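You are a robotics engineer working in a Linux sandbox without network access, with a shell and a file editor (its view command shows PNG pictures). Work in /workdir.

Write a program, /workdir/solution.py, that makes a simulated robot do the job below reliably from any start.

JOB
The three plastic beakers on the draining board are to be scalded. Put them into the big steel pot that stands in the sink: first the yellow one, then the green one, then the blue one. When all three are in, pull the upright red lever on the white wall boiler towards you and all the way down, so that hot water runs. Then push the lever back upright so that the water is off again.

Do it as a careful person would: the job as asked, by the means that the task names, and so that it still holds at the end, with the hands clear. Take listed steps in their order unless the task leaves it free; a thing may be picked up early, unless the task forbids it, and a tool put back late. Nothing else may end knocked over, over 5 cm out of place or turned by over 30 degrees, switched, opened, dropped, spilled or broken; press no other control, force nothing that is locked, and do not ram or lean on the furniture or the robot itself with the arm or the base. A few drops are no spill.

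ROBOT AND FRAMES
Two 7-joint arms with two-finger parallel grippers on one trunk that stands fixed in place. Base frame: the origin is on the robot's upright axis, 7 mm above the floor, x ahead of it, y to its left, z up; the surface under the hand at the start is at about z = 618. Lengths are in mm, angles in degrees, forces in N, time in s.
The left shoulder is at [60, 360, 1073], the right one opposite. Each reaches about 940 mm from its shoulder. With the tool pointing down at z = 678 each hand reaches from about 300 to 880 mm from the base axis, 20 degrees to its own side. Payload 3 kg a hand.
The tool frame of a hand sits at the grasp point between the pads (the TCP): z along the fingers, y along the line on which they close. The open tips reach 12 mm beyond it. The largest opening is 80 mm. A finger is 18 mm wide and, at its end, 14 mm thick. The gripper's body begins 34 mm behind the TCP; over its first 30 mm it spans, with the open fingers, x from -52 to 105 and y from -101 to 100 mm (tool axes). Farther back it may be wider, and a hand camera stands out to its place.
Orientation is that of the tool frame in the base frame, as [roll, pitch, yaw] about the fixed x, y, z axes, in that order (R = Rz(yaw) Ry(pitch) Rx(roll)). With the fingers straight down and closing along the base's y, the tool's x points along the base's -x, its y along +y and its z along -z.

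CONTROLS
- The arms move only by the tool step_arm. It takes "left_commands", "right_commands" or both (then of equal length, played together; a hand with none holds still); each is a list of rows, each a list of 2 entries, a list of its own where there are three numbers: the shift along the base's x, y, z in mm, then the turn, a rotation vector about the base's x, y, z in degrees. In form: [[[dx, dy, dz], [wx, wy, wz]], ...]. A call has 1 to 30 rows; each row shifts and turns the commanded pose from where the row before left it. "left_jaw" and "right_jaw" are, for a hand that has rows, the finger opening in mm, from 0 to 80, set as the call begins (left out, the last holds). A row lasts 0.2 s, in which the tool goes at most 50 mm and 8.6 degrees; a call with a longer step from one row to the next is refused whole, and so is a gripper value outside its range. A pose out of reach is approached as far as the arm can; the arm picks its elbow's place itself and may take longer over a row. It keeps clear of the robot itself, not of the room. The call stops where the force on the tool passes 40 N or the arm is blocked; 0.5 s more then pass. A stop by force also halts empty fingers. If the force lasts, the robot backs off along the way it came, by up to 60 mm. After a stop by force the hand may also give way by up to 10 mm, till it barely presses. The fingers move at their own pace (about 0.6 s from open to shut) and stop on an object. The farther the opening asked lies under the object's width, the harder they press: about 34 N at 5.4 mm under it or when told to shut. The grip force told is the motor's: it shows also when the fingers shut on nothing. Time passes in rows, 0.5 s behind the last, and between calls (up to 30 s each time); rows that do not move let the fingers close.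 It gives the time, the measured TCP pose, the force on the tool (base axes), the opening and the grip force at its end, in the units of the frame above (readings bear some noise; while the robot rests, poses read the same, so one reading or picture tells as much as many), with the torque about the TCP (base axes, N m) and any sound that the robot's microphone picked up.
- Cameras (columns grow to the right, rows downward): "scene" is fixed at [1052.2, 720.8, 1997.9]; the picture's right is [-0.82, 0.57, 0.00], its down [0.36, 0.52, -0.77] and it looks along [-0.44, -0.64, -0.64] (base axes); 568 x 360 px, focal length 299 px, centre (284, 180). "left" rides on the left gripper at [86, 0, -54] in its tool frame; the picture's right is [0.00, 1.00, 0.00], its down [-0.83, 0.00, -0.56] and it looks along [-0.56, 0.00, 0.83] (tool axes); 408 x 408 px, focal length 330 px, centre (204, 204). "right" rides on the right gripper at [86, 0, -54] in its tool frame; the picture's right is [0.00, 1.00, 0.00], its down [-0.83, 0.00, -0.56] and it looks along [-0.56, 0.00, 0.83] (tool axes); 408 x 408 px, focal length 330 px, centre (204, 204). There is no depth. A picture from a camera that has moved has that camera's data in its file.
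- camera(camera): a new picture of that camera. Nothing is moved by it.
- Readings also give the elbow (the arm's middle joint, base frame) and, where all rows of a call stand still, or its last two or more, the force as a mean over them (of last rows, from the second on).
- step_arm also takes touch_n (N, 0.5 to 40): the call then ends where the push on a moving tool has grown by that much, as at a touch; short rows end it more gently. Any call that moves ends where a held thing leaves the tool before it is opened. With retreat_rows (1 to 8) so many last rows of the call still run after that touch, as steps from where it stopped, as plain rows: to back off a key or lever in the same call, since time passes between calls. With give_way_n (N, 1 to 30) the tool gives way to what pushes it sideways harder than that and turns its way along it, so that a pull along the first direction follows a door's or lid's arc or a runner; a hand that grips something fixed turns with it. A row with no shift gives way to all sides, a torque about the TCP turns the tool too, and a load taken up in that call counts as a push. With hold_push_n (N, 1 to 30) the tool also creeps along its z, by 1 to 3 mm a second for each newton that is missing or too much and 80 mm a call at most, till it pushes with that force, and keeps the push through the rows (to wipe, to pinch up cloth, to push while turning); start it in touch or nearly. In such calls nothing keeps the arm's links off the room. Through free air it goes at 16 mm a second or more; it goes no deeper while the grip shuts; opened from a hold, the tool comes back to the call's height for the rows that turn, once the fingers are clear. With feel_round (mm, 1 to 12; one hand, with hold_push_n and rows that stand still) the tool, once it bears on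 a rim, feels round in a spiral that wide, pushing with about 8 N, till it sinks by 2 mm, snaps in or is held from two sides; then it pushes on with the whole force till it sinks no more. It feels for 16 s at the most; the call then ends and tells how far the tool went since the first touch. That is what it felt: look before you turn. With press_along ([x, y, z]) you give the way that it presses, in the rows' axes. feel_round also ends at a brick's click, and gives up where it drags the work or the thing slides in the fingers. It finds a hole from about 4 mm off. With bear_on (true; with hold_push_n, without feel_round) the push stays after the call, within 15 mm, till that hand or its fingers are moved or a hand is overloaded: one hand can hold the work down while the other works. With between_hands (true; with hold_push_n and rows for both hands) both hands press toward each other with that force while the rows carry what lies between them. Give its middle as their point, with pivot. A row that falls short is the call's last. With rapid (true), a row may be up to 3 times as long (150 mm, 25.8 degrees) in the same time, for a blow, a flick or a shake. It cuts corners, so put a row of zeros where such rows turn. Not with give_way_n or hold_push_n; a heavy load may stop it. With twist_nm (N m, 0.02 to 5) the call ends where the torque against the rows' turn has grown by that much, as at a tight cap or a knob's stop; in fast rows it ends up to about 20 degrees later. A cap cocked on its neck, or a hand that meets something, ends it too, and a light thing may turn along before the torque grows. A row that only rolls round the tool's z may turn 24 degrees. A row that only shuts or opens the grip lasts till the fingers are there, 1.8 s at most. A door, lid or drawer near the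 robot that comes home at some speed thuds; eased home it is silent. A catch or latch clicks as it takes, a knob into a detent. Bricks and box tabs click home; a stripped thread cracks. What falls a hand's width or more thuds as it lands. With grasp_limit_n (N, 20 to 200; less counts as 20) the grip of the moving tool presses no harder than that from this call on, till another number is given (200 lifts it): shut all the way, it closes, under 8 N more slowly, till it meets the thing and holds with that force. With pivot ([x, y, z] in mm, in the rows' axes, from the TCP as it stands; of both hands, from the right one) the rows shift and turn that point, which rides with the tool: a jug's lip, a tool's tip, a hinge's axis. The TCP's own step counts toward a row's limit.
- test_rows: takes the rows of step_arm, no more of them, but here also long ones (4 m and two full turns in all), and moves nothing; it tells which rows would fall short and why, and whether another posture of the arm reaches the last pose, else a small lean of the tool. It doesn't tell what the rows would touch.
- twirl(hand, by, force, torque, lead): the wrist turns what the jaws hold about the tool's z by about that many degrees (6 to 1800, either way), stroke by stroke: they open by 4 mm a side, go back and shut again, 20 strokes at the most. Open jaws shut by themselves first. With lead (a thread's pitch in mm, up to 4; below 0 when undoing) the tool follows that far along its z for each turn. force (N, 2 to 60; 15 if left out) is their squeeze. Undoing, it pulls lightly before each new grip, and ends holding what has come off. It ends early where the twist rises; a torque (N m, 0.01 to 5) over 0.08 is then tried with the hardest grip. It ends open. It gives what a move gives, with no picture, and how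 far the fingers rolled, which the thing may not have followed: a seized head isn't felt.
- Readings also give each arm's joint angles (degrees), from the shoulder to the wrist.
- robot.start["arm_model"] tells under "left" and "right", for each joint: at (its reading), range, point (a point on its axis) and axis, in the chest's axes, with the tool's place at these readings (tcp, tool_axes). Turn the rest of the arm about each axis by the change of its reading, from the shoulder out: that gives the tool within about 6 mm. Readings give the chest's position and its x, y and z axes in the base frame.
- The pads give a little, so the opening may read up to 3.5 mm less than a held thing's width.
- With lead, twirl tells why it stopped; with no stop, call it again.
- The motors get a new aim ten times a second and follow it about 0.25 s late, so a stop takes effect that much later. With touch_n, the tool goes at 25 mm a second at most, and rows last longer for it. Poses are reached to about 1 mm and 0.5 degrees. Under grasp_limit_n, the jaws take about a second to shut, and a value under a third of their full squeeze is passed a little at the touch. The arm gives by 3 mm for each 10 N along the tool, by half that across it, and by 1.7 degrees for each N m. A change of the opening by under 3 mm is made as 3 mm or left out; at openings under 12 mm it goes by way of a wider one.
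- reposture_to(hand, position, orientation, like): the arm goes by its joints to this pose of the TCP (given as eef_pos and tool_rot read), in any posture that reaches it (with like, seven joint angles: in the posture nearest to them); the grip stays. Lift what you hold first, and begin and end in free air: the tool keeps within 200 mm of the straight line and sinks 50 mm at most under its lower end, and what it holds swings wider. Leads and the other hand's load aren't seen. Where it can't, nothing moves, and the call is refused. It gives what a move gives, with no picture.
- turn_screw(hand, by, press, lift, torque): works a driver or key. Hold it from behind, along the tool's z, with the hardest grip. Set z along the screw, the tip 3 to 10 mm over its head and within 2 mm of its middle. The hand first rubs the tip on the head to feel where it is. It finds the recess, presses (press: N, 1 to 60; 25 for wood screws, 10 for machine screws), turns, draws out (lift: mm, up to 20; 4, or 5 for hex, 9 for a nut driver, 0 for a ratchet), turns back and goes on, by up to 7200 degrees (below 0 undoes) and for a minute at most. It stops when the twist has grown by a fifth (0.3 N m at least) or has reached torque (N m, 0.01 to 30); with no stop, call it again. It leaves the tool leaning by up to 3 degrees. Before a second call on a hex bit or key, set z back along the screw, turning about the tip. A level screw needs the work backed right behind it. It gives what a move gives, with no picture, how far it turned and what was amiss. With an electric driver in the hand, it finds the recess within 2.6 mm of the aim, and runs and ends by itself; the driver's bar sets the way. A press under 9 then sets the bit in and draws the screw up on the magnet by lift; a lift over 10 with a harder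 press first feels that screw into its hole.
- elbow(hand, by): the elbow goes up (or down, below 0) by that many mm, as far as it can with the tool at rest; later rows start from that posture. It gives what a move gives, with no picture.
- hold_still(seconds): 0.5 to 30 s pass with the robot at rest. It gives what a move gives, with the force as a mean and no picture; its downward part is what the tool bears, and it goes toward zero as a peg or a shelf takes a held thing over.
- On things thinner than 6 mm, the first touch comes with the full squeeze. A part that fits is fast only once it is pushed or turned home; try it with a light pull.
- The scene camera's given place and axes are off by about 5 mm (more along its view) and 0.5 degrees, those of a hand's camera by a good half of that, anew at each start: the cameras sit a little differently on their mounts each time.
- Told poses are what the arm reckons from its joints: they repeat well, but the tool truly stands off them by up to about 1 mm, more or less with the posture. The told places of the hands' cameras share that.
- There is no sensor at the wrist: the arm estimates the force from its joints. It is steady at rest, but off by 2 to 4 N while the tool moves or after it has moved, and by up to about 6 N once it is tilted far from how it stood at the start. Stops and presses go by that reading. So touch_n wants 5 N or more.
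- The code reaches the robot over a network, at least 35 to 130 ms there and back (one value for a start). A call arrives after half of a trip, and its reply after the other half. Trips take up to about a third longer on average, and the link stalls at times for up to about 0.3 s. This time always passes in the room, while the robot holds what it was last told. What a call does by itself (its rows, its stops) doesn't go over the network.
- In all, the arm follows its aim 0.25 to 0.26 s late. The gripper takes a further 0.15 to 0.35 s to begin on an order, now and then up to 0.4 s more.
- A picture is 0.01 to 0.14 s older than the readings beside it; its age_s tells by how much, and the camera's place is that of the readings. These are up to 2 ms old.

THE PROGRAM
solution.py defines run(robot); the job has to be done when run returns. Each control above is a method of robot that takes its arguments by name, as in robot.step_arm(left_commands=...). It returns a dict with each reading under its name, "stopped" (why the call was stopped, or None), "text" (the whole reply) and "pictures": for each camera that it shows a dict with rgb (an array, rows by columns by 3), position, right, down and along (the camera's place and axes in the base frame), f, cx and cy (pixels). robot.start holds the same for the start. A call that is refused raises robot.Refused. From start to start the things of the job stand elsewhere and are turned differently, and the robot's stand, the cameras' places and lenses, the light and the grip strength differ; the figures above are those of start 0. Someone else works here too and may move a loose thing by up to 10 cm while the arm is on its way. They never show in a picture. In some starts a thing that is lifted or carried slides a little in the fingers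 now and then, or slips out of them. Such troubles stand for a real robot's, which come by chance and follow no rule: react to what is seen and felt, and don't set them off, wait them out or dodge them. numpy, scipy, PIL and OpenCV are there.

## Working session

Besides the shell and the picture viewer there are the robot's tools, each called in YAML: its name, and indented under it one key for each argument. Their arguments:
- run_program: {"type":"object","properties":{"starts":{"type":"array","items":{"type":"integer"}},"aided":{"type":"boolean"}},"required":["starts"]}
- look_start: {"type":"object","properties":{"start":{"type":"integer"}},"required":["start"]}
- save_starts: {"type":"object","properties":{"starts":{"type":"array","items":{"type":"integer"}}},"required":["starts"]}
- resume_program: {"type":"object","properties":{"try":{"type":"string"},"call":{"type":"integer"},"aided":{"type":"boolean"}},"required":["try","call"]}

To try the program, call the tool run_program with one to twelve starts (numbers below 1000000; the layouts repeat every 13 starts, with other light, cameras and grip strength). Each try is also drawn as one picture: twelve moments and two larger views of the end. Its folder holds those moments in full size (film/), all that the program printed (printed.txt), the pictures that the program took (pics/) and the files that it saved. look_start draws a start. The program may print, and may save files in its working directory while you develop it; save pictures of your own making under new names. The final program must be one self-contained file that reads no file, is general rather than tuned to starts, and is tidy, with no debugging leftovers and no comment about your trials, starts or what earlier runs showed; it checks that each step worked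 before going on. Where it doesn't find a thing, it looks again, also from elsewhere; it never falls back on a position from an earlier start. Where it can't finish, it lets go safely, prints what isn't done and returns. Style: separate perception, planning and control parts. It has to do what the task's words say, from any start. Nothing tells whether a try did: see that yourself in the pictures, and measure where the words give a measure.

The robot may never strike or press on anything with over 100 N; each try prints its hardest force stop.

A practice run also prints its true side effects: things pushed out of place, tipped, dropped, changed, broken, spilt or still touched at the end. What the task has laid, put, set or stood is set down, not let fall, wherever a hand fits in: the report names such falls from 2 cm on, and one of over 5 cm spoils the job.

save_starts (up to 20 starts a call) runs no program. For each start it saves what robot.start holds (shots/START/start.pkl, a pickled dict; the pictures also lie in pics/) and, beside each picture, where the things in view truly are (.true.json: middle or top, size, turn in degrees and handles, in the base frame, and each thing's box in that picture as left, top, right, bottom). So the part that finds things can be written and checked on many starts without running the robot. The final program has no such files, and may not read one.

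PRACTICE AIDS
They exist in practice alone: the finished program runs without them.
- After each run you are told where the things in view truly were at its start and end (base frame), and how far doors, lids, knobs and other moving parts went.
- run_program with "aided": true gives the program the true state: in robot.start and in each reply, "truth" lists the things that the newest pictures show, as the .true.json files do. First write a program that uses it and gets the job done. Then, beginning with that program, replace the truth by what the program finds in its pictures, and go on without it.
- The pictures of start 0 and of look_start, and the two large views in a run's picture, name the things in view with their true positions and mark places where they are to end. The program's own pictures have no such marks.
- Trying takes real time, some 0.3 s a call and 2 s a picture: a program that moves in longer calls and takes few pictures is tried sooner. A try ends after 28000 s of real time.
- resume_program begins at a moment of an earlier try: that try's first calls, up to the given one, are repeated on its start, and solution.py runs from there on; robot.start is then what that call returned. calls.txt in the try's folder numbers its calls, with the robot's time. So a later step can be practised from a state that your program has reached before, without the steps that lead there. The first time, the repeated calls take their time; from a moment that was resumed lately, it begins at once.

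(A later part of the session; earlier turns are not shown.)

View /workdir/pics/s0.png

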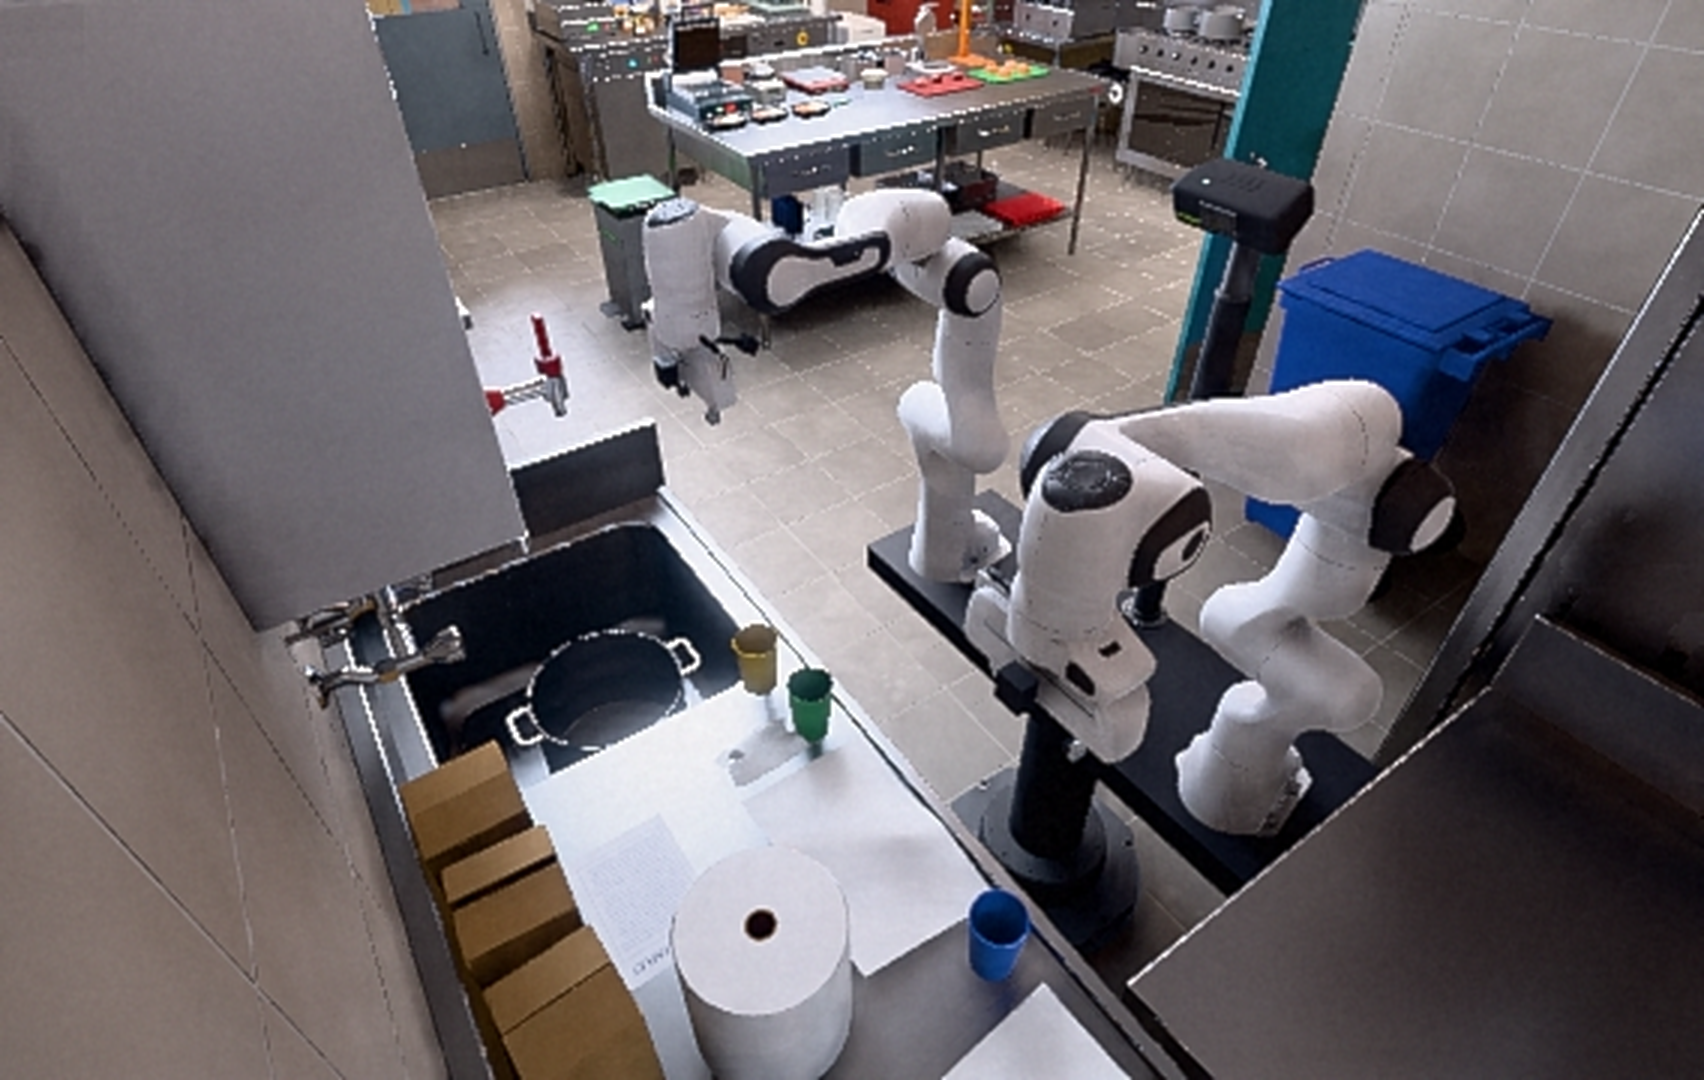

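View /workdir/pics/m0.png

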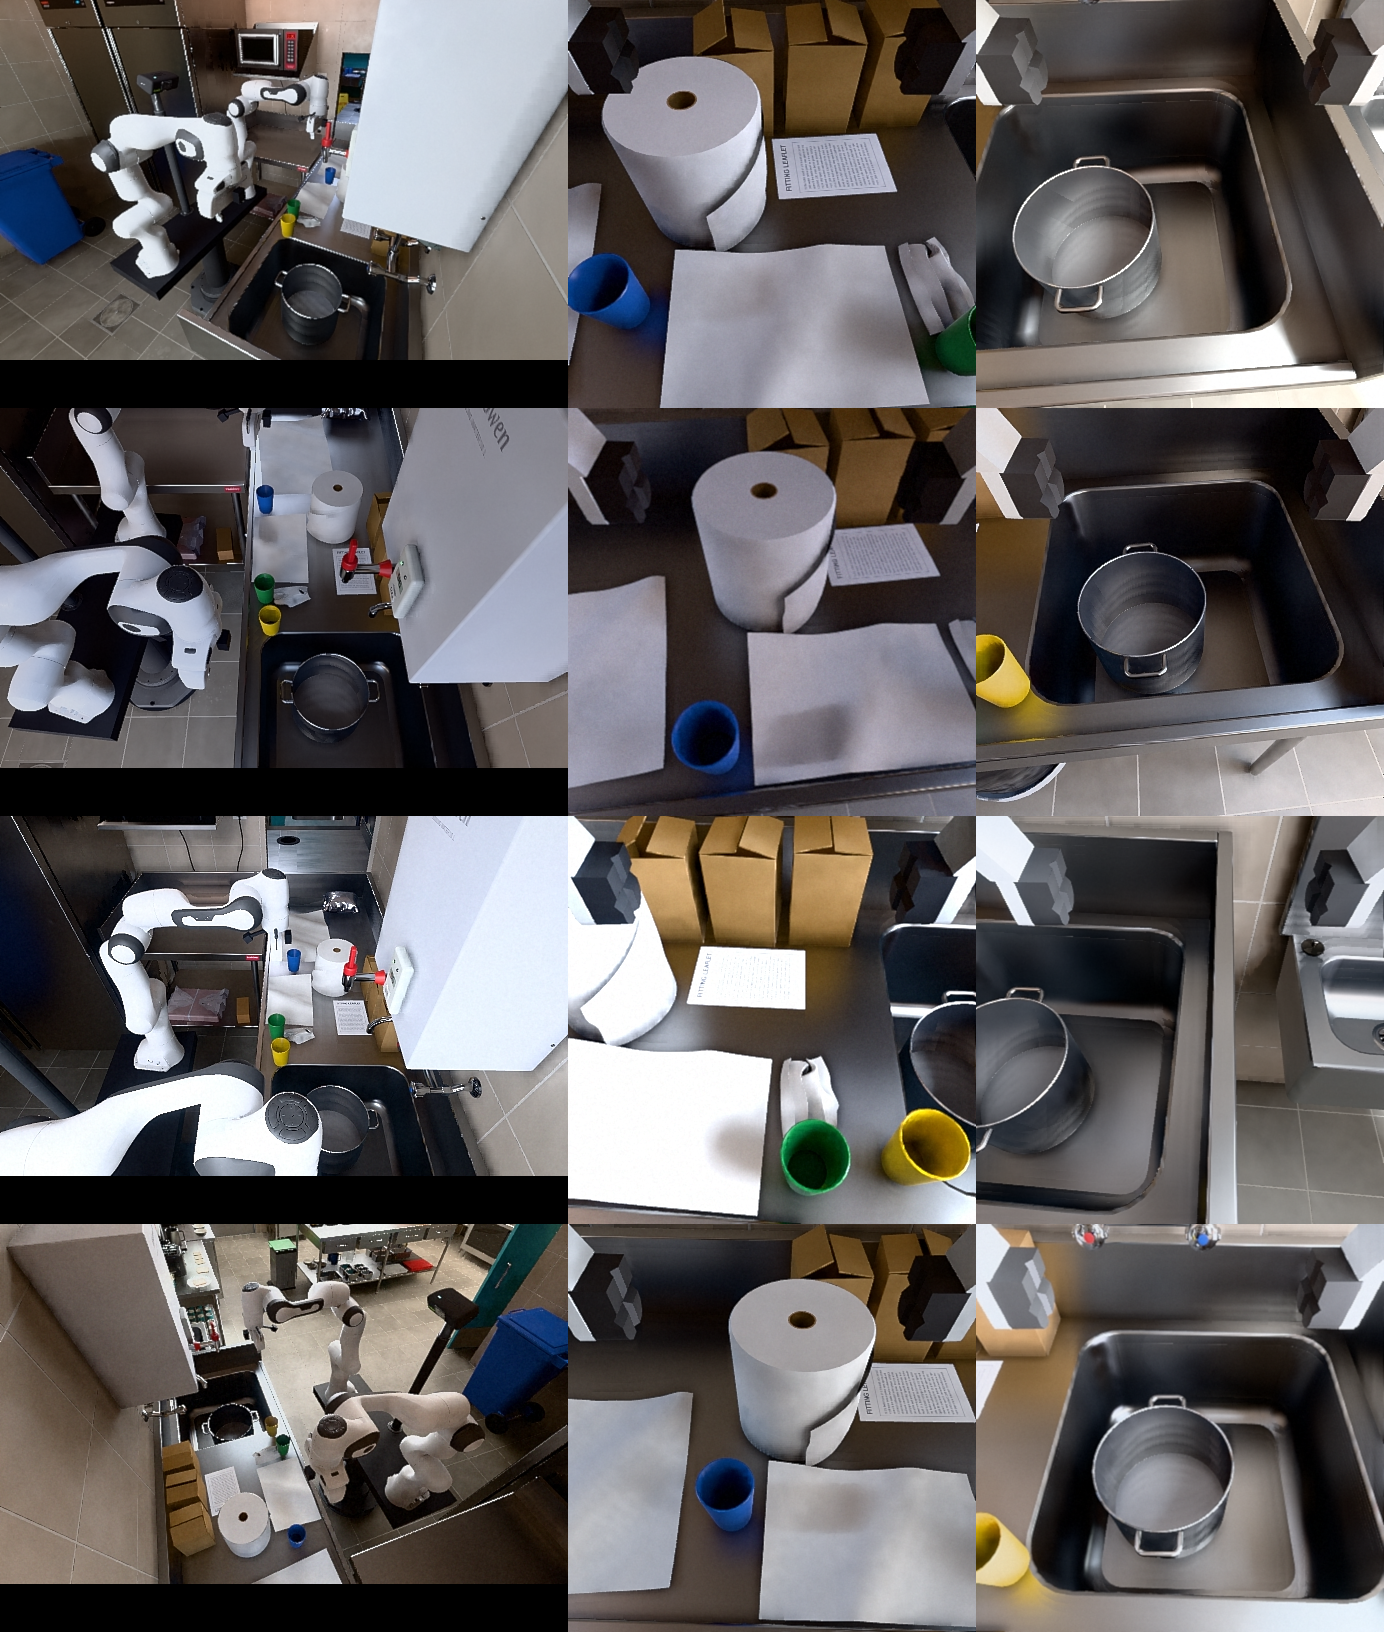

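View /workdir/pics/m1.png

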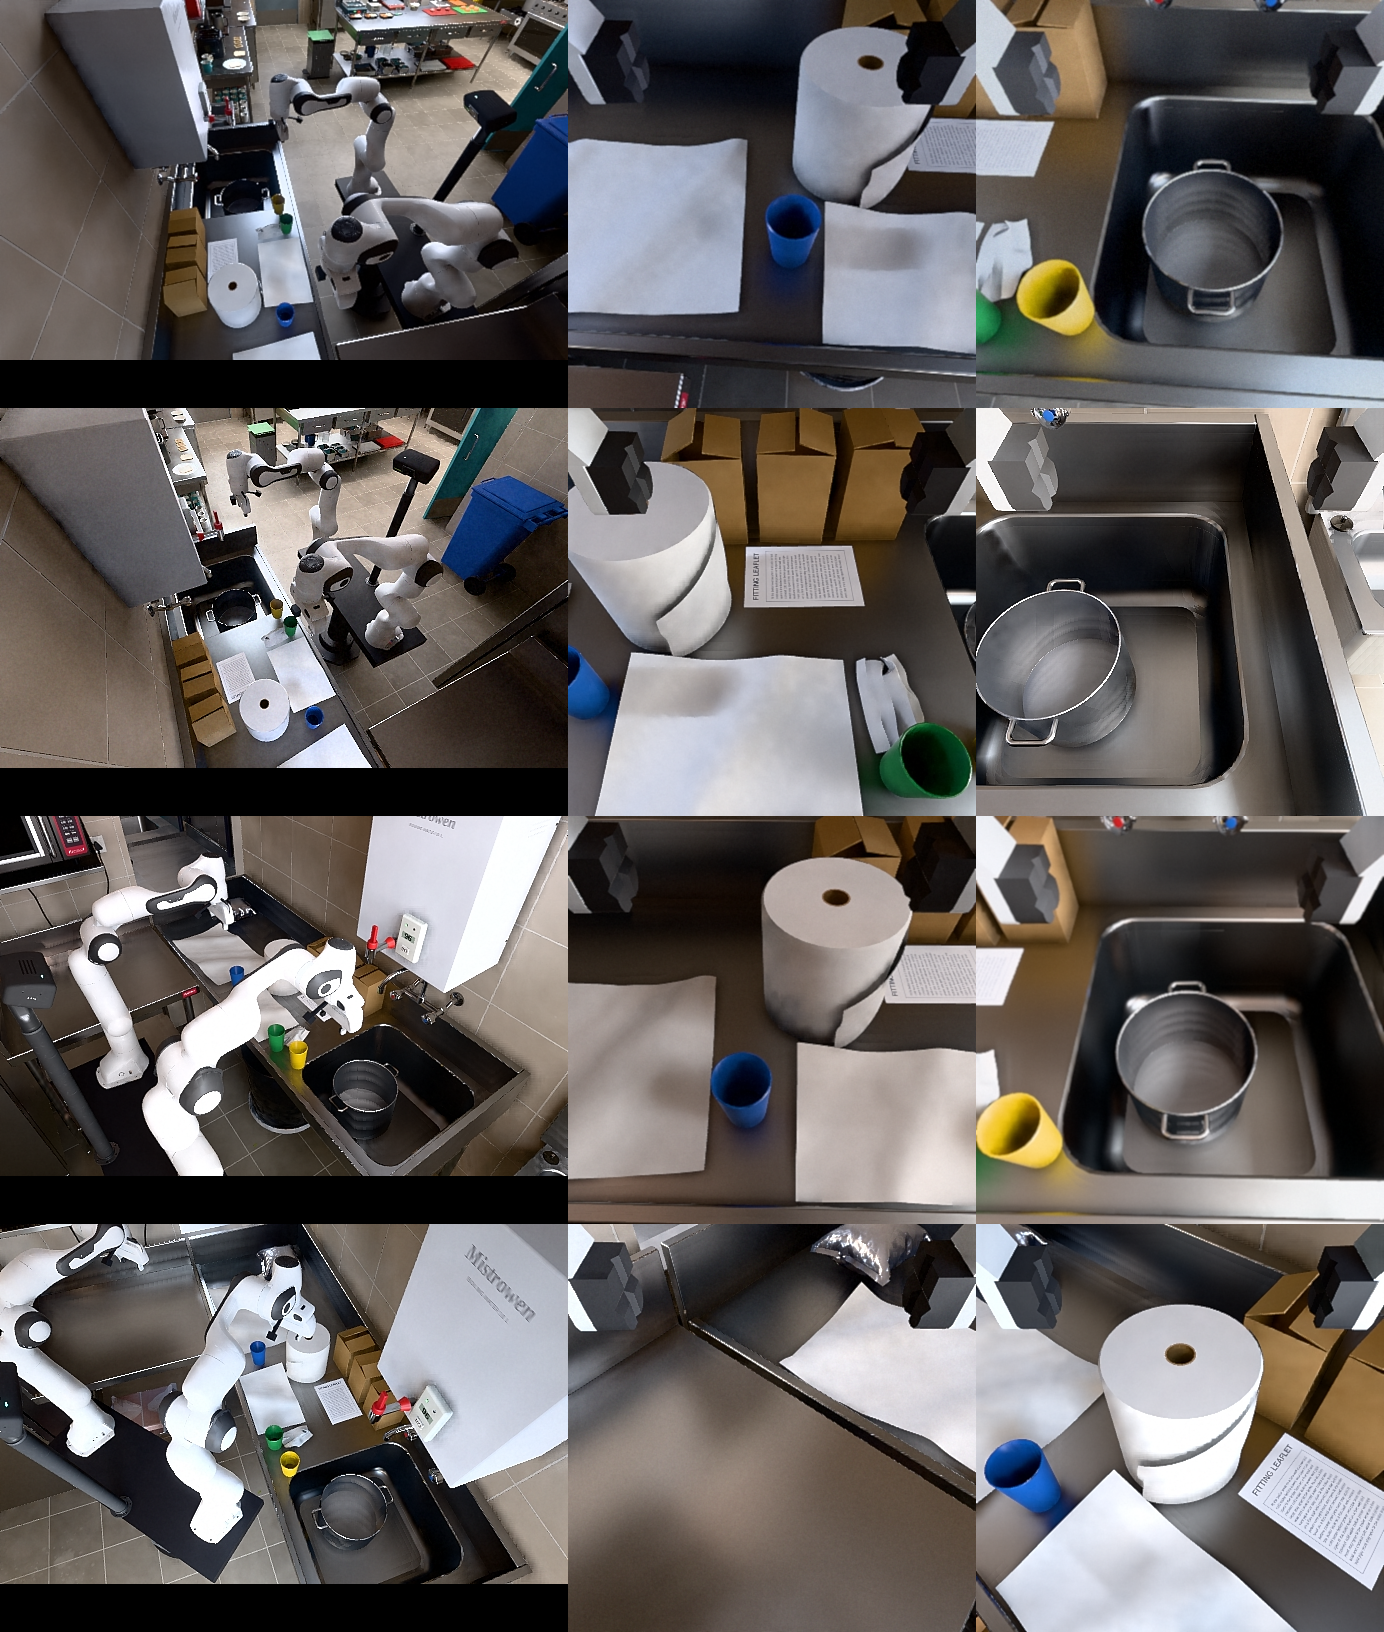

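View /workdir/pics/m2.png

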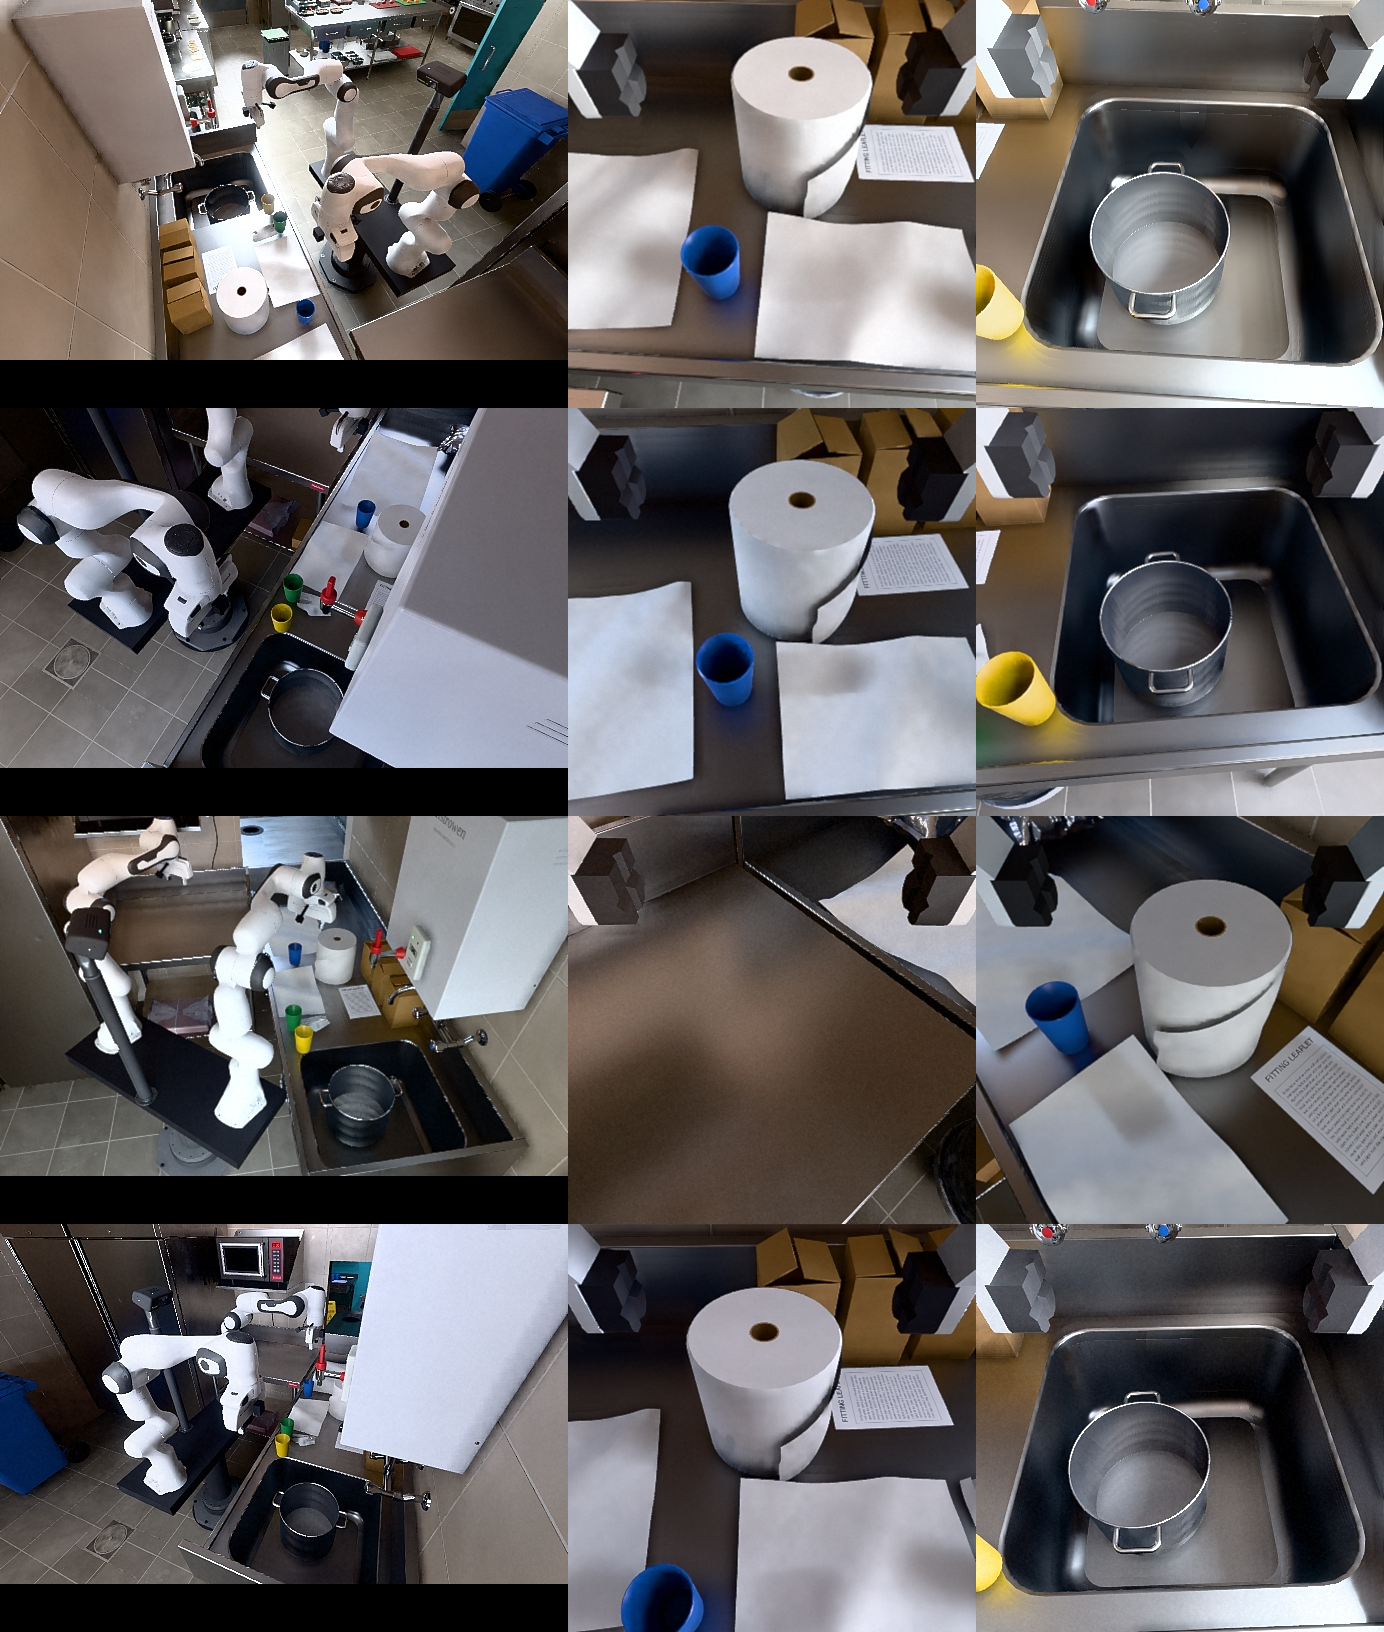

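```bash
mkdir -p /workdir/dev; cd /workdir; cat > dev/lib.py <<'E'
import json,pickle,numpy as np,cv2
from PIL import Image
def load(s):
    d=pickle.load(open(f'/workdir/shots/{s}/start.pkl','rb'))
    t=json.load(open(f'/workdir/shots/{s}/pics/000_scene.true.json'))['things']
    return d,t
def frame(t):
    pot=[x for x in t if x['name']=='stock pot'][0]; tap=[x for x in t if x['name']=='boiler tap'][0]
    b=[x for x in t if x['name']=='beaker']
    o=np.array(pot['top'],float)
    v=np.array(b[1]['centre'])-o
    yaw=np.arctan2(v[1],v[0])-np.arctan2(328,-220)
    c,s=np.cos(yaw),np.sin(yaw)
    return o,np.array([[c,-s,0],[s,c,0],[0,0,1]]),yaw
def proj(p,P):
    P=np.atleast_2d(P)-np.array(p['position'])
    z=P@np.array(p['along'])
    return np.stack([p['cx']+p['f']*(P@np.array(p['right']))/z,p['cy']+p['f']*(P@np.array(p['down']))/z],-1)
def ray(p,u,v):
    d=np.array(p['along'])+(u-p['cx'])/p['f']*np.array(p['right'])+(v-p['cy'])/p['f']*np.array(p['down'])
    return d/np.linalg.norm(d)
def onz(p,u,v,z):
    d=ray(p,u,v);o=np.array(p['position']);return o+d*(z-o[2])/d[2]
def tri(obs):
    A=np.zeros((3,3));b=np.zeros(3)
    for o,d in obs:
        M=np.eye(3)-np.outer(d,d);A+=M;b+=M@o
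    return np.linalg.solve(A,b)
def loadpic(path):
    p=json.load(open(path[:-4]+'.json'));p={k:(np.array(v) if isinstance(v,list) else v) for k,v in p.items()}
    p['rgb']=np.array(Image.open(path).convert('RGB'));return p
def ortho(p,o,ex,ey,xr,yr,res=1.0):
    xs=np.arange(xr[0],xr[1],res);ys=np.arange(yr[0],yr[1],res)
    X,Y=np.meshgrid(xs,ys);P=o+X[...,None]*ex+Y[...,None]*ey
    uv=proj(p,P.reshape(-1,3)).reshape(*X.shape,2).astype(np.float32)-0.5
    return cv2.remap(p['rgb'],uv[...,0],uv[...,1],cv2.INTER_CUBIC)
E
cat > dev/m1.py <<'E'
import sys; sys.path.insert(0,'dev')
from lib import *
from scipy.ndimage import map_coordinates,gaussian_filter
a=np.linspace(0,2*np.pi,180,endpoint=False)
S={}
for s in range(13):
    d,t=load(s);o,R,yaw=frame(t)
    print(s,round(np.degrees(yaw),1),[ (x['name'][:8],((np.array(x.get('pivot',x.get('centre')))-o)@R).round().tolist()) for x in t if x['name'] in('beaker','boiler tap','wiper paper roll','pot sink mixer spout','boiler power key')])
    if s in (8,11,3):continue
    p=d['pictures']['right'];g=p['rgb'].mean(2);g=gaussian_filter(g,.7)-gaussian_filter(g,2.5)
    for r in np.arange(100,140,1.):
        for h in np.arange(120,260,2.):
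            uv=proj(p,o+np.c_[r*np.cos(a),r*np.sin(a),a*0+h])-.5
            S[r,h]=S.get((r,h),0)+map_coordinates(g,uv.T[::-1],order=1).mean()
print(sorted(S.items(),key=lambda x:-x[1])[:8])
ims=[]
for s in (0,9,12):
    d,t=load(s);o,R,yaw=frame(t);p=d['pictures']['right']
    im=ortho(p,o+[0,0,260],-R[:,1],-R[:,0],(-300,400),(-350,350),1.5)
    for k in range(-300,400,100):
        cv2.line(im,(int((k+300)/1.5),0),(int((k+300)/1.5),999),(0,255,0) if k else (255,0,0),1)
        cv2.line(im,(0,int((k+350)/1.5)),(999,int((k+350)/1.5)),(0,255,0) if k else (255,0,0),1)
    ims.append(im)
Image.fromarray(np.hstack(ims)).save('pics/a.png')
E
python3 dev/m1.py
```

```text
0 -0.9 [('beaker', [-200.0, 204.0, 311.0]), ('beaker', [-220.0, 328.0, 311.0]), ('beaker', [-213.0, 757.0, 311.0]), ('boiler t', [-20.0, 81.0, 828.0]), ('pot sink', [251.0, 29.0, 519.0]), ('wiper pa', [41.0, 659.0, 363.0])]
1 3.7 [('beaker', [-200.0, 204.0, 311.0]), ('beaker', [-220.0, 328.0, 311.0]), ('beaker', [-137.0, 761.0, 311.0]), ('boiler t', [-20.0, 80.0, 829.0]), ('wiper pa', [41.0, 659.0, 364.0])]
2 6.1 [('beaker', [-199.0, 203.0, 311.0]), ('beaker', [-220.0, 328.0, 311.0]), ('beaker', [-227.0, 749.0, 311.0]), ('boiler t', [-20.0, 81.0, 829.0]), ('boiler p', [61.0, 18.0, 823.0]), ('wiper pa', [41.0, 658.0, 363.0])]
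3 -4.4 [('beaker', [-200.0, 203.0, 310.0]), ('beaker', [-220.0, 328.0, 311.0]), ('beaker', [-151.0, 771.0, 310.0]), ('boiler t', [-19.0, 80.0, 828.0])]
4 -1.7 [('beaker', [-199.0, 203.0, 311.0]), ('beaker', [-220.0, 328.0, 311.0]), ('beaker', [-136.0, 748.0, 311.0]), ('boiler t', [-19.0, 80.0, 829.0]), ('pot sink', [250.0, 28.0, 520.0]), ('wiper pa', [43.0, 659.0, 363.0])]
5 -3.5 [('beaker', [-201.0, 203.0, 311.0]), ('beaker', [-220.0, 328.0, 311.0]), ('beaker', [-142.0, 751.0, 311.0]), ('boiler t', [-20.0, 81.0, 829.0]), ('pot sink', [250.0, 29.0, 520.0])]
6 0.0 [('beaker', [-199.0, 203.0, 311.0]), ('beaker', [-220.0, 328.0, 311.0]), ('beaker', [-125.0, 753.0, 311.0]), ('boiler t', [-19.0, 80.0, 829.0]), ('wiper pa', [42.0, 658.0, 363.0])]
7 -1.2 [('beaker', [-200.0, 203.0, 311.0]), ('beaker', [-220.0, 328.0, 311.0]), ('beaker', [-158.0, 770.0, 311.0]), ('boiler t', [-20.0, 81.0, 829.0]), ('boiler p', [62.0, 17.0, 823.0]), ('pot sink', [250.0, 29.0, 520.0]), ('wiper pa', [42.0, 659.0, 363.0])]
8 -40.4 [('beaker', [-199.0, 203.0, 311.0]), ('beaker', [-220.0, 328.0, 311.0]), ('beaker', [-156.0, 764.0, 311.0]), ('boiler t', [-20.0, 80.0, 829.0]), ('wiper pa', [42.0, 658.0, 363.0])]
9 -3.5 [('beaker', [-200.0, 203.0, 310.0]), ('beaker', [-220.0, 328.0, 311.0]), ('beaker', [-171.0, 762.0, 310.0]), ('boiler t', [-20.0, 81.0, 828.0]), ('pot sink', [250.0, 29.0, 519.0]), ('wiper pa', [41.0, 659.0, 363.0])]
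10 4.6 [('beaker', [-200.0, 204.0, 310.0]), ('beaker', [-220.0, 329.0, 310.0]), ('beaker', [-121.0, 767.0, 310.0]), ('boiler t', [-20.0, 80.0, 828.0]), ('wiper pa', [43.0, 659.0, 363.0])]
11 -50.3 [('beaker', [-199.0, 203.0, 311.0]), ('beaker', [-220.0, 328.0, 311.0]), ('beaker', [-138.0, 770.0, 311.0]), ('boiler t', [-20.0, 80.0, 828.0]), ('wiper pa', [41.0, 659.0, 363.0])]
12 1.9 [('beaker', [-199.0, 203.0, 311.0]), ('beaker', [-220.0, 328.0, 311.0]), ('beaker', [-231.0, 770.0, 311.0]), ('boiler t', [-19.0, 81.0, 829.0]), ('wiper pa', [42.0, 659.0, 364.0]), ('pot sink', [251.0, 29.0, 520.0])]
[((np.float64(124.0), np.float64(198.0)), np.float64(117.13739749596941)), ((np.float64(122.0), np.float64(200.0)), np.float64(115.20042421432078)), ((np.float64(123.0), np.float64(200.0)), np.float64(114.70368298276031)), ((np.float64(123.0), np.float64(198.0)), np.float64(114.55701513563737)), ((np.float64(125.0), np.float64(196.0)), np.float64(114.25918170444332)), ((np.float64(121.0), np.float64(202.0)), np.float64(111.29622843315421)), ((np.float64(124.0), np.float64(196.0)), np.float64(110.74140315484969)), ((np.float64(125.0), np.float64(198.0)), np.float64(109.12498642773224))]
```

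View /workdir/pics/a.png

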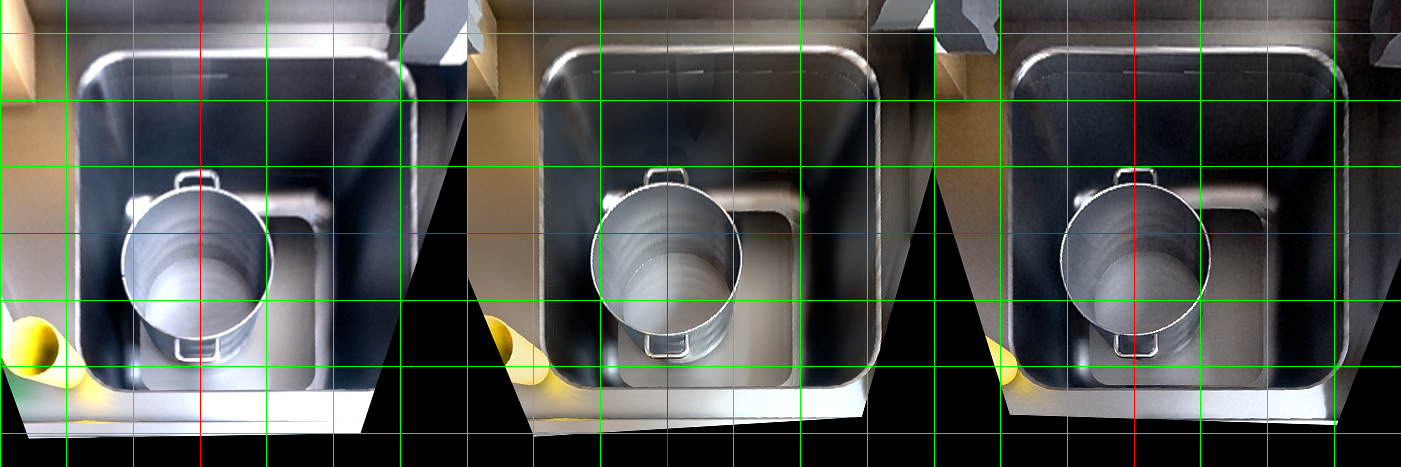

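save_starts:
  starts: [13,14,15,16,17,18,19,20,21,22,23,24,25,26,27,28,29,30,31,32]

```text
shots/13: start.pkl, pics/000_scene.true.json, pics/000_right.true.json, pics/000_left.true.json
shots/14: start.pkl, pics/000_scene.true.json, pics/000_right.true.json, pics/000_left.true.json
shots/15: start.pkl, pics/000_scene.true.json, pics/000_right.true.json, pics/000_left.true.json
shots/16: start.pkl, pics/000_scene.true.json, pics/000_right.true.json, pics/000_left.true.json
shots/17: start.pkl, pics/000_scene.true.json, pics/000_right.true.json, pics/000_left.true.json
shots/18: start.pkl, pics/000_scene.true.json, pics/000_right.true.json, pics/000_left.true.json
shots/19: start.pkl, pics/000_scene.true.json, pics/000_right.true.json, pics/000_left.true.json
shots/20: start.pkl, pics/000_scene.true.json, pics/000_right.true.json, pics/000_left.true.json
shots/21: start.pkl, pics/000_scene.true.json, pics/000_right.true.json, pics/000_left.true.json
shots/22: start.pkl, pics/000_scene.true.json, pics/000_right.true.json, pics/000_left.true.json
shots/23: start.pkl, pics/000_scene.true.json, pics/000_right.true.json, pics/000_left.true.json
shots/24: start.pkl, pics/000_scene.true.json, pics/000_right.true.json, pics/000_left.true.json
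shots/25: start.pkl, pics/000_scene.true.json, pics/000_right.true.json, pics/000_left.true.json
shots/26: start.pkl, pics/000_scene.true.json, pics/000_right.true.json, pics/000_left.true.json
shots/27: start.pkl, pics/000_scene.true.json, pics/000_right.true.json, pics/000_left.true.json
shots/28: start.pkl, pics/000_scene.true.json, pics/000_right.true.json, pics/000_left.true.json
shots/29: start.pkl, pics/000_scene.true.json, pics/000_right.true.json, pics/000_left.true.json
shots/30: start.pkl, pics/000_scene.true.json, pics/000_right.true.json, pics/000_left.true.json
shots/31: start.pkl, pics/000_scene.true.json, pics/000_right.true.json, pics/000_left.true.json
shots/32: start.pkl, pics/000_scene.true.json, pics/000_right.true.json, pics/000_left.true.json
```

```bash
cd /workdir; cat > dev/m2.py <<'E'
import sys; sys.path.insert(0,'dev')
from lib import *
for s in list(range(13,33)):
    d,t=load(s);o,R,yaw=frame(t)
    d0,t0=load(s%13);o0,_,_=frame(t0)
    b=[x['centre'] for x in t if x['name']=='beaker'];b0=[x['centre'] for x in t0 if x['name']=='beaker']
    print(s,o-o0,np.abs(np.array(b)-b0).max(),(d['pictures']['scene']['position']-d0['pictures']['scene']['position']).round(),d['pictures']['scene']['f'],d0['pictures']['scene']['f'],d['pictures']['left']['f'],d['pictures']['left']['position']-d['left_eef_pos'])
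E
python3 dev/m2.py; python3 -c "import scipy,cv2,numpy;print(scipy.__version__,cv2.__version__,numpy.__version__)"; python3 -c "import matplotlib"
```

```text
13 [ 0.  0. 14.] 14.0 [   9. -165.  135.] 317.5 299.0 329.5 [-86.8   0.9  53.3]
1.16.1 4.12.0 2.3.5Traceback (most recent call last):
  File "/workdir/dev/m2.py", line 4, in <module>
    d,t=load(s);o,R,yaw=frame(t)
                        ~~~~~^^^
  File "/workdir/dev/lib.py", line 8, in frame
    pot=[x for x in t if x['name']=='stock pot'][0]; tap=[x for x in t if x['name']=='boiler tap'][0]
        ~~~~~~~~~~~~~~~~~~~~~~~~~~~~~~~~~~~~~~~~^^^
IndexError: list index out of range
Traceback (most recent call last):
  File "<string>", line 1, in <module>
    import matplotlib
ModuleNotFoundError: No module named 'matplotlib'
```

```bash
cd /workdir; sed -i "s/; tap=\[x for x in t if x\['name'\]=='boiler tap'\]\[0\]//" dev/lib.py; python3 dev/m2.py
```

```text
13 [ 0.  0. 14.] 14.0 [   9. -165.  135.] 317.5 299.0 329.5 [-86.8   0.9  53.3]Traceback (most recent call last):
  File "/workdir/dev/m2.py", line 4, in <module>
    d,t=load(s);o,R,yaw=frame(t)
                        ~~~~~^^^
  File "/workdir/dev/lib.py", line 8, in frame
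    pot=[x for x in t if x['name']=='stock pot'][0]
        ~~~~~~~~~~~~~~~~~~~~~~~~~~~~~~~~~~~~~~~~^^^
IndexError: list index out of range
```

```bash
cd /workdir; for s in $(seq 13 32); do python3 -c "
import json
t=json.load(open('shots/$s/pics/000_scene.true.json'))['things']
print($s,$s%13,[(x['name'][:6],x.get('centre',x.get('top'))) for x in t if x['name'] in ('beaker','stock pot','boiler tap')])"; done
```

```text
13 0 [('beaker', [612.0, -166.0, 953.0]), ('stock ', [809.0, -373.0, 642.0]), ('beaker', [594.0, -41.0, 953.0]), ('beaker', [608.0, 387.0, 953.0]), ('boiler', [790.0, -292.0, 1495.0])]
14 1 [('beaker', [484.0, -350.0, 954.0]), ('beaker', [551.0, -242.0, 954.0]), ('beaker', [899.0, 27.0, 954.0]), ('boiler', [538.0, -561.0, 1496.0])]
15 2 [('beaker', [434.0, -577.0, 947.0]), ('stock ', [462.0, -860.0, 636.0]), ('beaker', [496.0, -467.0, 947.0]), ('beaker', [755.0, -134.0, 947.0]), ('boiler', [497.0, -785.0, 1489.0])]
16 3 [('beaker', [646.0, -219.0, 946.0]), ('stock ', [830.0, -437.0, 635.0]), ('beaker', [635.0, -93.0, 946.0]), ('beaker', [739.0, 344.0, 946.0]), ('boiler', [816.0, -355.0, 1487.0])]
17 4 [('beaker', [583.0, -128.0, 938.0]), ('stock ', [776.0, -337.0, 627.0]), ('beaker', [566.0, -3.0, 938.0]), ('beaker', [662.0, 415.0, 938.0]), ('boiler', [759.0, -256.0, 1479.0])]
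18 5 [('beaker', [620.0, -210.0, 953.0]), ('stock ', [808.0, -425.0, 643.0]), ('beaker', [608.0, -84.0, 954.0]), ('beaker', [712.0, 333.0, 953.0]), ('boiler', [793.0, -343.0, 1495.0])]
19 6 [('beaker', [571.0, 71.0, 937.0]), ('stock ', [770.0, -132.0, 627.0]), ('beaker', [550.0, 196.0, 938.0]), ('beaker', [645.0, 621.0, 937.0]), ('boiler', [751.0, -52.0, 1479.0])]
20 7 [('beaker', [595.0, -170.0, 950.0]), ('stock ', [791.0, -377.0, 640.0]), ('beaker', [578.0, -45.0, 950.0]), ('beaker', [649.0, 396.0, 950.0]), ('boiler', [773.0, -296.0, 1492.0])]
21 8 [('beaker', [283.0, -548.0, 938.0]), ('beaker', [348.0, -440.0, 938.0]), ('beaker', [679.0, -149.0, 938.0]), ('boiler', [340.0, -758.0, 1480.0])]
22 9 [('beaker', [611.0, -118.0, 951.0]), ('stock ', [798.0, -333.0, 641.0]), ('beaker', [598.0, 8.0, 952.0]), ('beaker', [673.0, 438.0, 951.0]), ('boiler', [783.0, -251.0, 1493.0])]
23 10 [('beaker', [689.0, -147.0, 937.0]), ('stock ', [904.0, -334.0, 626.0]), ('beaker', [659.0, -24.0, 937.0]), ('beaker', [723.0, 421.0, 937.0]), ('boiler', [879.0, -256.0, 1479.0])]
24 11 [('beaker', [594.0, -258.0, 936.0]), ('stock ', [775.0, -479.0, 625.0]), ('beaker', [586.0, -132.0, 936.0]), ('beaker', [709.0, 301.0, 936.0]), ('boiler', [762.0, -397.0, 1478.0])]
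25 12 [('beaker', [577.0, -96.0, 936.0]), ('stock ', [783.0, -292.0, 625.0]), ('beaker', [552.0, 29.0, 936.0]), ('beaker', [527.0, 470.0, 936.0]), ('boiler', [761.0, -212.0, 1478.0])]
26 0 [('beaker', [587.0, 421.0, 949.0]), ('stock ', [872.0, 414.0, 639.0]), ('beaker', [486.0, 496.0, 950.0]), ('beaker', [193.0, 809.0, 949.0]), ('boiler', [802.0, 458.0, 1491.0])]
27 1 [('beaker', [608.0, 324.0, 940.0]), ('stock ', [893.0, 340.0, 629.0]), ('beaker', [501.0, 391.0, 940.0]), ('beaker', [231.0, 739.0, 940.0]), ('boiler', [819.0, 378.0, 1481.0])]
28 2 [('beaker', [665.0, -106.0, 936.0]), ('stock ', [885.0, -287.0, 625.0]), ('beaker', [631.0, 16.0, 936.0]), ('beaker', [579.0, 433.0, 936.0]), ('boiler', [857.0, -209.0, 1477.0])]
29 3 [('beaker', [646.0, -219.0, 949.0]), ('stock ', [830.0, -437.0, 638.0]), ('beaker', [635.0, -93.0, 949.0]), ('beaker', [739.0, 344.0, 949.0]), ('boiler', [816.0, -355.0, 1491.0])]
30 4 [('beaker', [583.0, -128.0, 950.0]), ('stock ', [776.0, -337.0, 639.0]), ('beaker', [566.0, -3.0, 950.0]), ('beaker', [662.0, 415.0, 950.0]), ('boiler', [759.0, -256.0, 1492.0])]
31 5 [('beaker', [620.0, -210.0, 954.0]), ('stock ', [808.0, -425.0, 643.0]), ('beaker', [608.0, -84.0, 954.0]), ('beaker', [712.0, 333.0, 954.0]), ('boiler', [793.0, -343.0, 1496.0])]
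32 6 [('beaker', [571.0, 71.0, 938.0]), ('stock ', [770.0, -132.0, 627.0]), ('beaker', [550.0, 196.0, 938.0]), ('beaker', [645.0, 621.0, 938.0]), ('boiler', [751.0, -52.0, 1480.0])]
```

save_starts:
  starts: [33,34,35,36,37,38,39,40,41,42,43,44,45,46,47,48,49,50,51,52]

```text
shots/33: start.pkl, pics/000_scene.true.json, pics/000_right.true.json, pics/000_left.true.json
shots/34: start.pkl, pics/000_scene.true.json, pics/000_right.true.json, pics/000_left.true.json
shots/35: start.pkl, pics/000_scene.true.json, pics/000_right.true.json, pics/000_left.true.json
shots/36: start.pkl, pics/000_scene.true.json, pics/000_right.true.json, pics/000_left.true.json
shots/37: start.pkl, pics/000_scene.true.json, pics/000_right.true.json, pics/000_left.true.json
shots/38: start.pkl, pics/000_scene.true.json, pics/000_right.true.json, pics/000_left.true.json
shots/39: start.pkl, pics/000_scene.true.json, pics/000_right.true.json, pics/000_left.true.json
shots/40: start.pkl, pics/000_scene.true.json, pics/000_right.true.json, pics/000_left.true.json
shots/41: start.pkl, pics/000_scene.true.json, pics/000_right.true.json, pics/000_left.true.json
shots/42: start.pkl, pics/000_scene.true.json, pics/000_right.true.json, pics/000_left.true.json
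shots/43: start.pkl, pics/000_scene.true.json, pics/000_right.true.json, pics/000_left.true.json
shots/44: start.pkl, pics/000_scene.true.json, pics/000_right.true.json, pics/000_left.true.json
shots/45: start.pkl, pics/000_scene.true.json, pics/000_right.true.json, pics/000_left.true.json
shots/46: start.pkl, pics/000_scene.true.json, pics/000_right.true.json, pics/000_left.true.json
shots/47: start.pkl, pics/000_scene.true.json, pics/000_right.true.json, pics/000_left.true.json
shots/48: start.pkl, pics/000_scene.true.json, pics/000_right.true.json, pics/000_left.true.json
shots/49: start.pkl, pics/000_scene.true.json, pics/000_right.true.json, pics/000_left.true.json
shots/50: start.pkl, pics/000_scene.true.json, pics/000_right.true.json, pics/000_left.true.json
shots/51: start.pkl, pics/000_scene.true.json, pics/000_right.true.json, pics/000_left.true.json
shots/52: start.pkl, pics/000_scene.true.json, pics/000_right.true.json, pics/000_left.true.json
```

save_starts:
  starts: [53,54,55,56,57,58,59,60,61,62,63,64,65,66,67,68,69,70,71,72]

```text
shots/53: start.pkl, pics/000_scene.true.json, pics/000_right.true.json, pics/000_left.true.json
shots/54: start.pkl, pics/000_scene.true.json, pics/000_right.true.json, pics/000_left.true.json
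shots/55: start.pkl, pics/000_scene.true.json, pics/000_right.true.json, pics/000_left.true.json
shots/56: start.pkl, pics/000_scene.true.json, pics/000_right.true.json, pics/000_left.true.json
shots/57: start.pkl, pics/000_scene.true.json, pics/000_right.true.json, pics/000_left.true.json
shots/58: start.pkl, pics/000_scene.true.json, pics/000_right.true.json, pics/000_left.true.json
shots/59: start.pkl, pics/000_scene.true.json, pics/000_right.true.json, pics/000_left.true.json
shots/60: start.pkl, pics/000_scene.true.json, pics/000_right.true.json, pics/000_left.true.json
shots/61: start.pkl, pics/000_scene.true.json, pics/000_right.true.json, pics/000_left.true.json
shots/62: start.pkl, pics/000_scene.true.json, pics/000_right.true.json, pics/000_left.true.json
shots/63: start.pkl, pics/000_scene.true.json, pics/000_right.true.json, pics/000_left.true.json
shots/64: start.pkl, pics/000_scene.true.json, pics/000_right.true.json, pics/000_left.true.json
shots/65: start.pkl, pics/000_scene.true.json, pics/000_right.true.json, pics/000_left.true.json
shots/66: start.pkl, pics/000_scene.true.json, pics/000_right.true.json, pics/000_left.true.json
shots/67: start.pkl, pics/000_scene.true.json, pics/000_right.true.json, pics/000_left.true.json
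shots/68: start.pkl, pics/000_scene.true.json, pics/000_right.true.json, pics/000_left.true.json
shots/69: start.pkl, pics/000_scene.true.json, pics/000_right.true.json, pics/000_left.true.json
shots/70: start.pkl, pics/000_scene.true.json, pics/000_right.true.json, pics/000_left.true.json
shots/71: start.pkl, pics/000_scene.true.json, pics/000_right.true.json, pics/000_left.true.json
shots/72: start.pkl, pics/000_scene.true.json, pics/000_right.true.json, pics/000_left.true.json
```

save_starts:
  starts: [73,74,75,76,77,78,79,80,81,82,83,84,85,86,87,88,89,90,91,92]

```text
shots/73: start.pkl, pics/000_scene.true.json, pics/000_right.true.json, pics/000_left.true.json
shots/74: start.pkl, pics/000_scene.true.json, pics/000_right.true.json, pics/000_left.true.json
shots/75: start.pkl, pics/000_scene.true.json, pics/000_right.true.json, pics/000_left.true.json
shots/76: start.pkl, pics/000_scene.true.json, pics/000_right.true.json, pics/000_left.true.json
shots/77: start.pkl, pics/000_scene.true.json, pics/000_right.true.json, pics/000_left.true.json
shots/78: start.pkl, pics/000_scene.true.json, pics/000_right.true.json, pics/000_left.true.json
shots/79: start.pkl, pics/000_scene.true.json, pics/000_right.true.json, pics/000_left.true.json
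shots/80: start.pkl, pics/000_scene.true.json, pics/000_right.true.json, pics/000_left.true.json
shots/81: start.pkl, pics/000_scene.true.json, pics/000_right.true.json, pics/000_left.true.json
shots/82: start.pkl, pics/000_scene.true.json, pics/000_right.true.json, pics/000_left.true.json
shots/83: start.pkl, pics/000_scene.true.json, pics/000_right.true.json, pics/000_left.true.json
shots/84: start.pkl, pics/000_scene.true.json, pics/000_right.true.json, pics/000_left.true.json
shots/85: start.pkl, pics/000_scene.true.json, pics/000_right.true.json, pics/000_left.true.json
shots/86: start.pkl, pics/000_scene.true.json, pics/000_right.true.json, pics/000_left.true.json
shots/87: start.pkl, pics/000_scene.true.json, pics/000_right.true.json, pics/000_left.true.json
shots/88: start.pkl, pics/000_scene.true.json, pics/000_right.true.json, pics/000_left.true.json
shots/89: start.pkl, pics/000_scene.true.json, pics/000_right.true.json, pics/000_left.true.json
shots/90: start.pkl, pics/000_scene.true.json, pics/000_right.true.json, pics/000_left.true.json
shots/91: start.pkl, pics/000_scene.true.json, pics/000_right.true.json, pics/000_left.true.json
shots/92: start.pkl, pics/000_scene.true.json, pics/000_right.true.json, pics/000_left.true.json
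```

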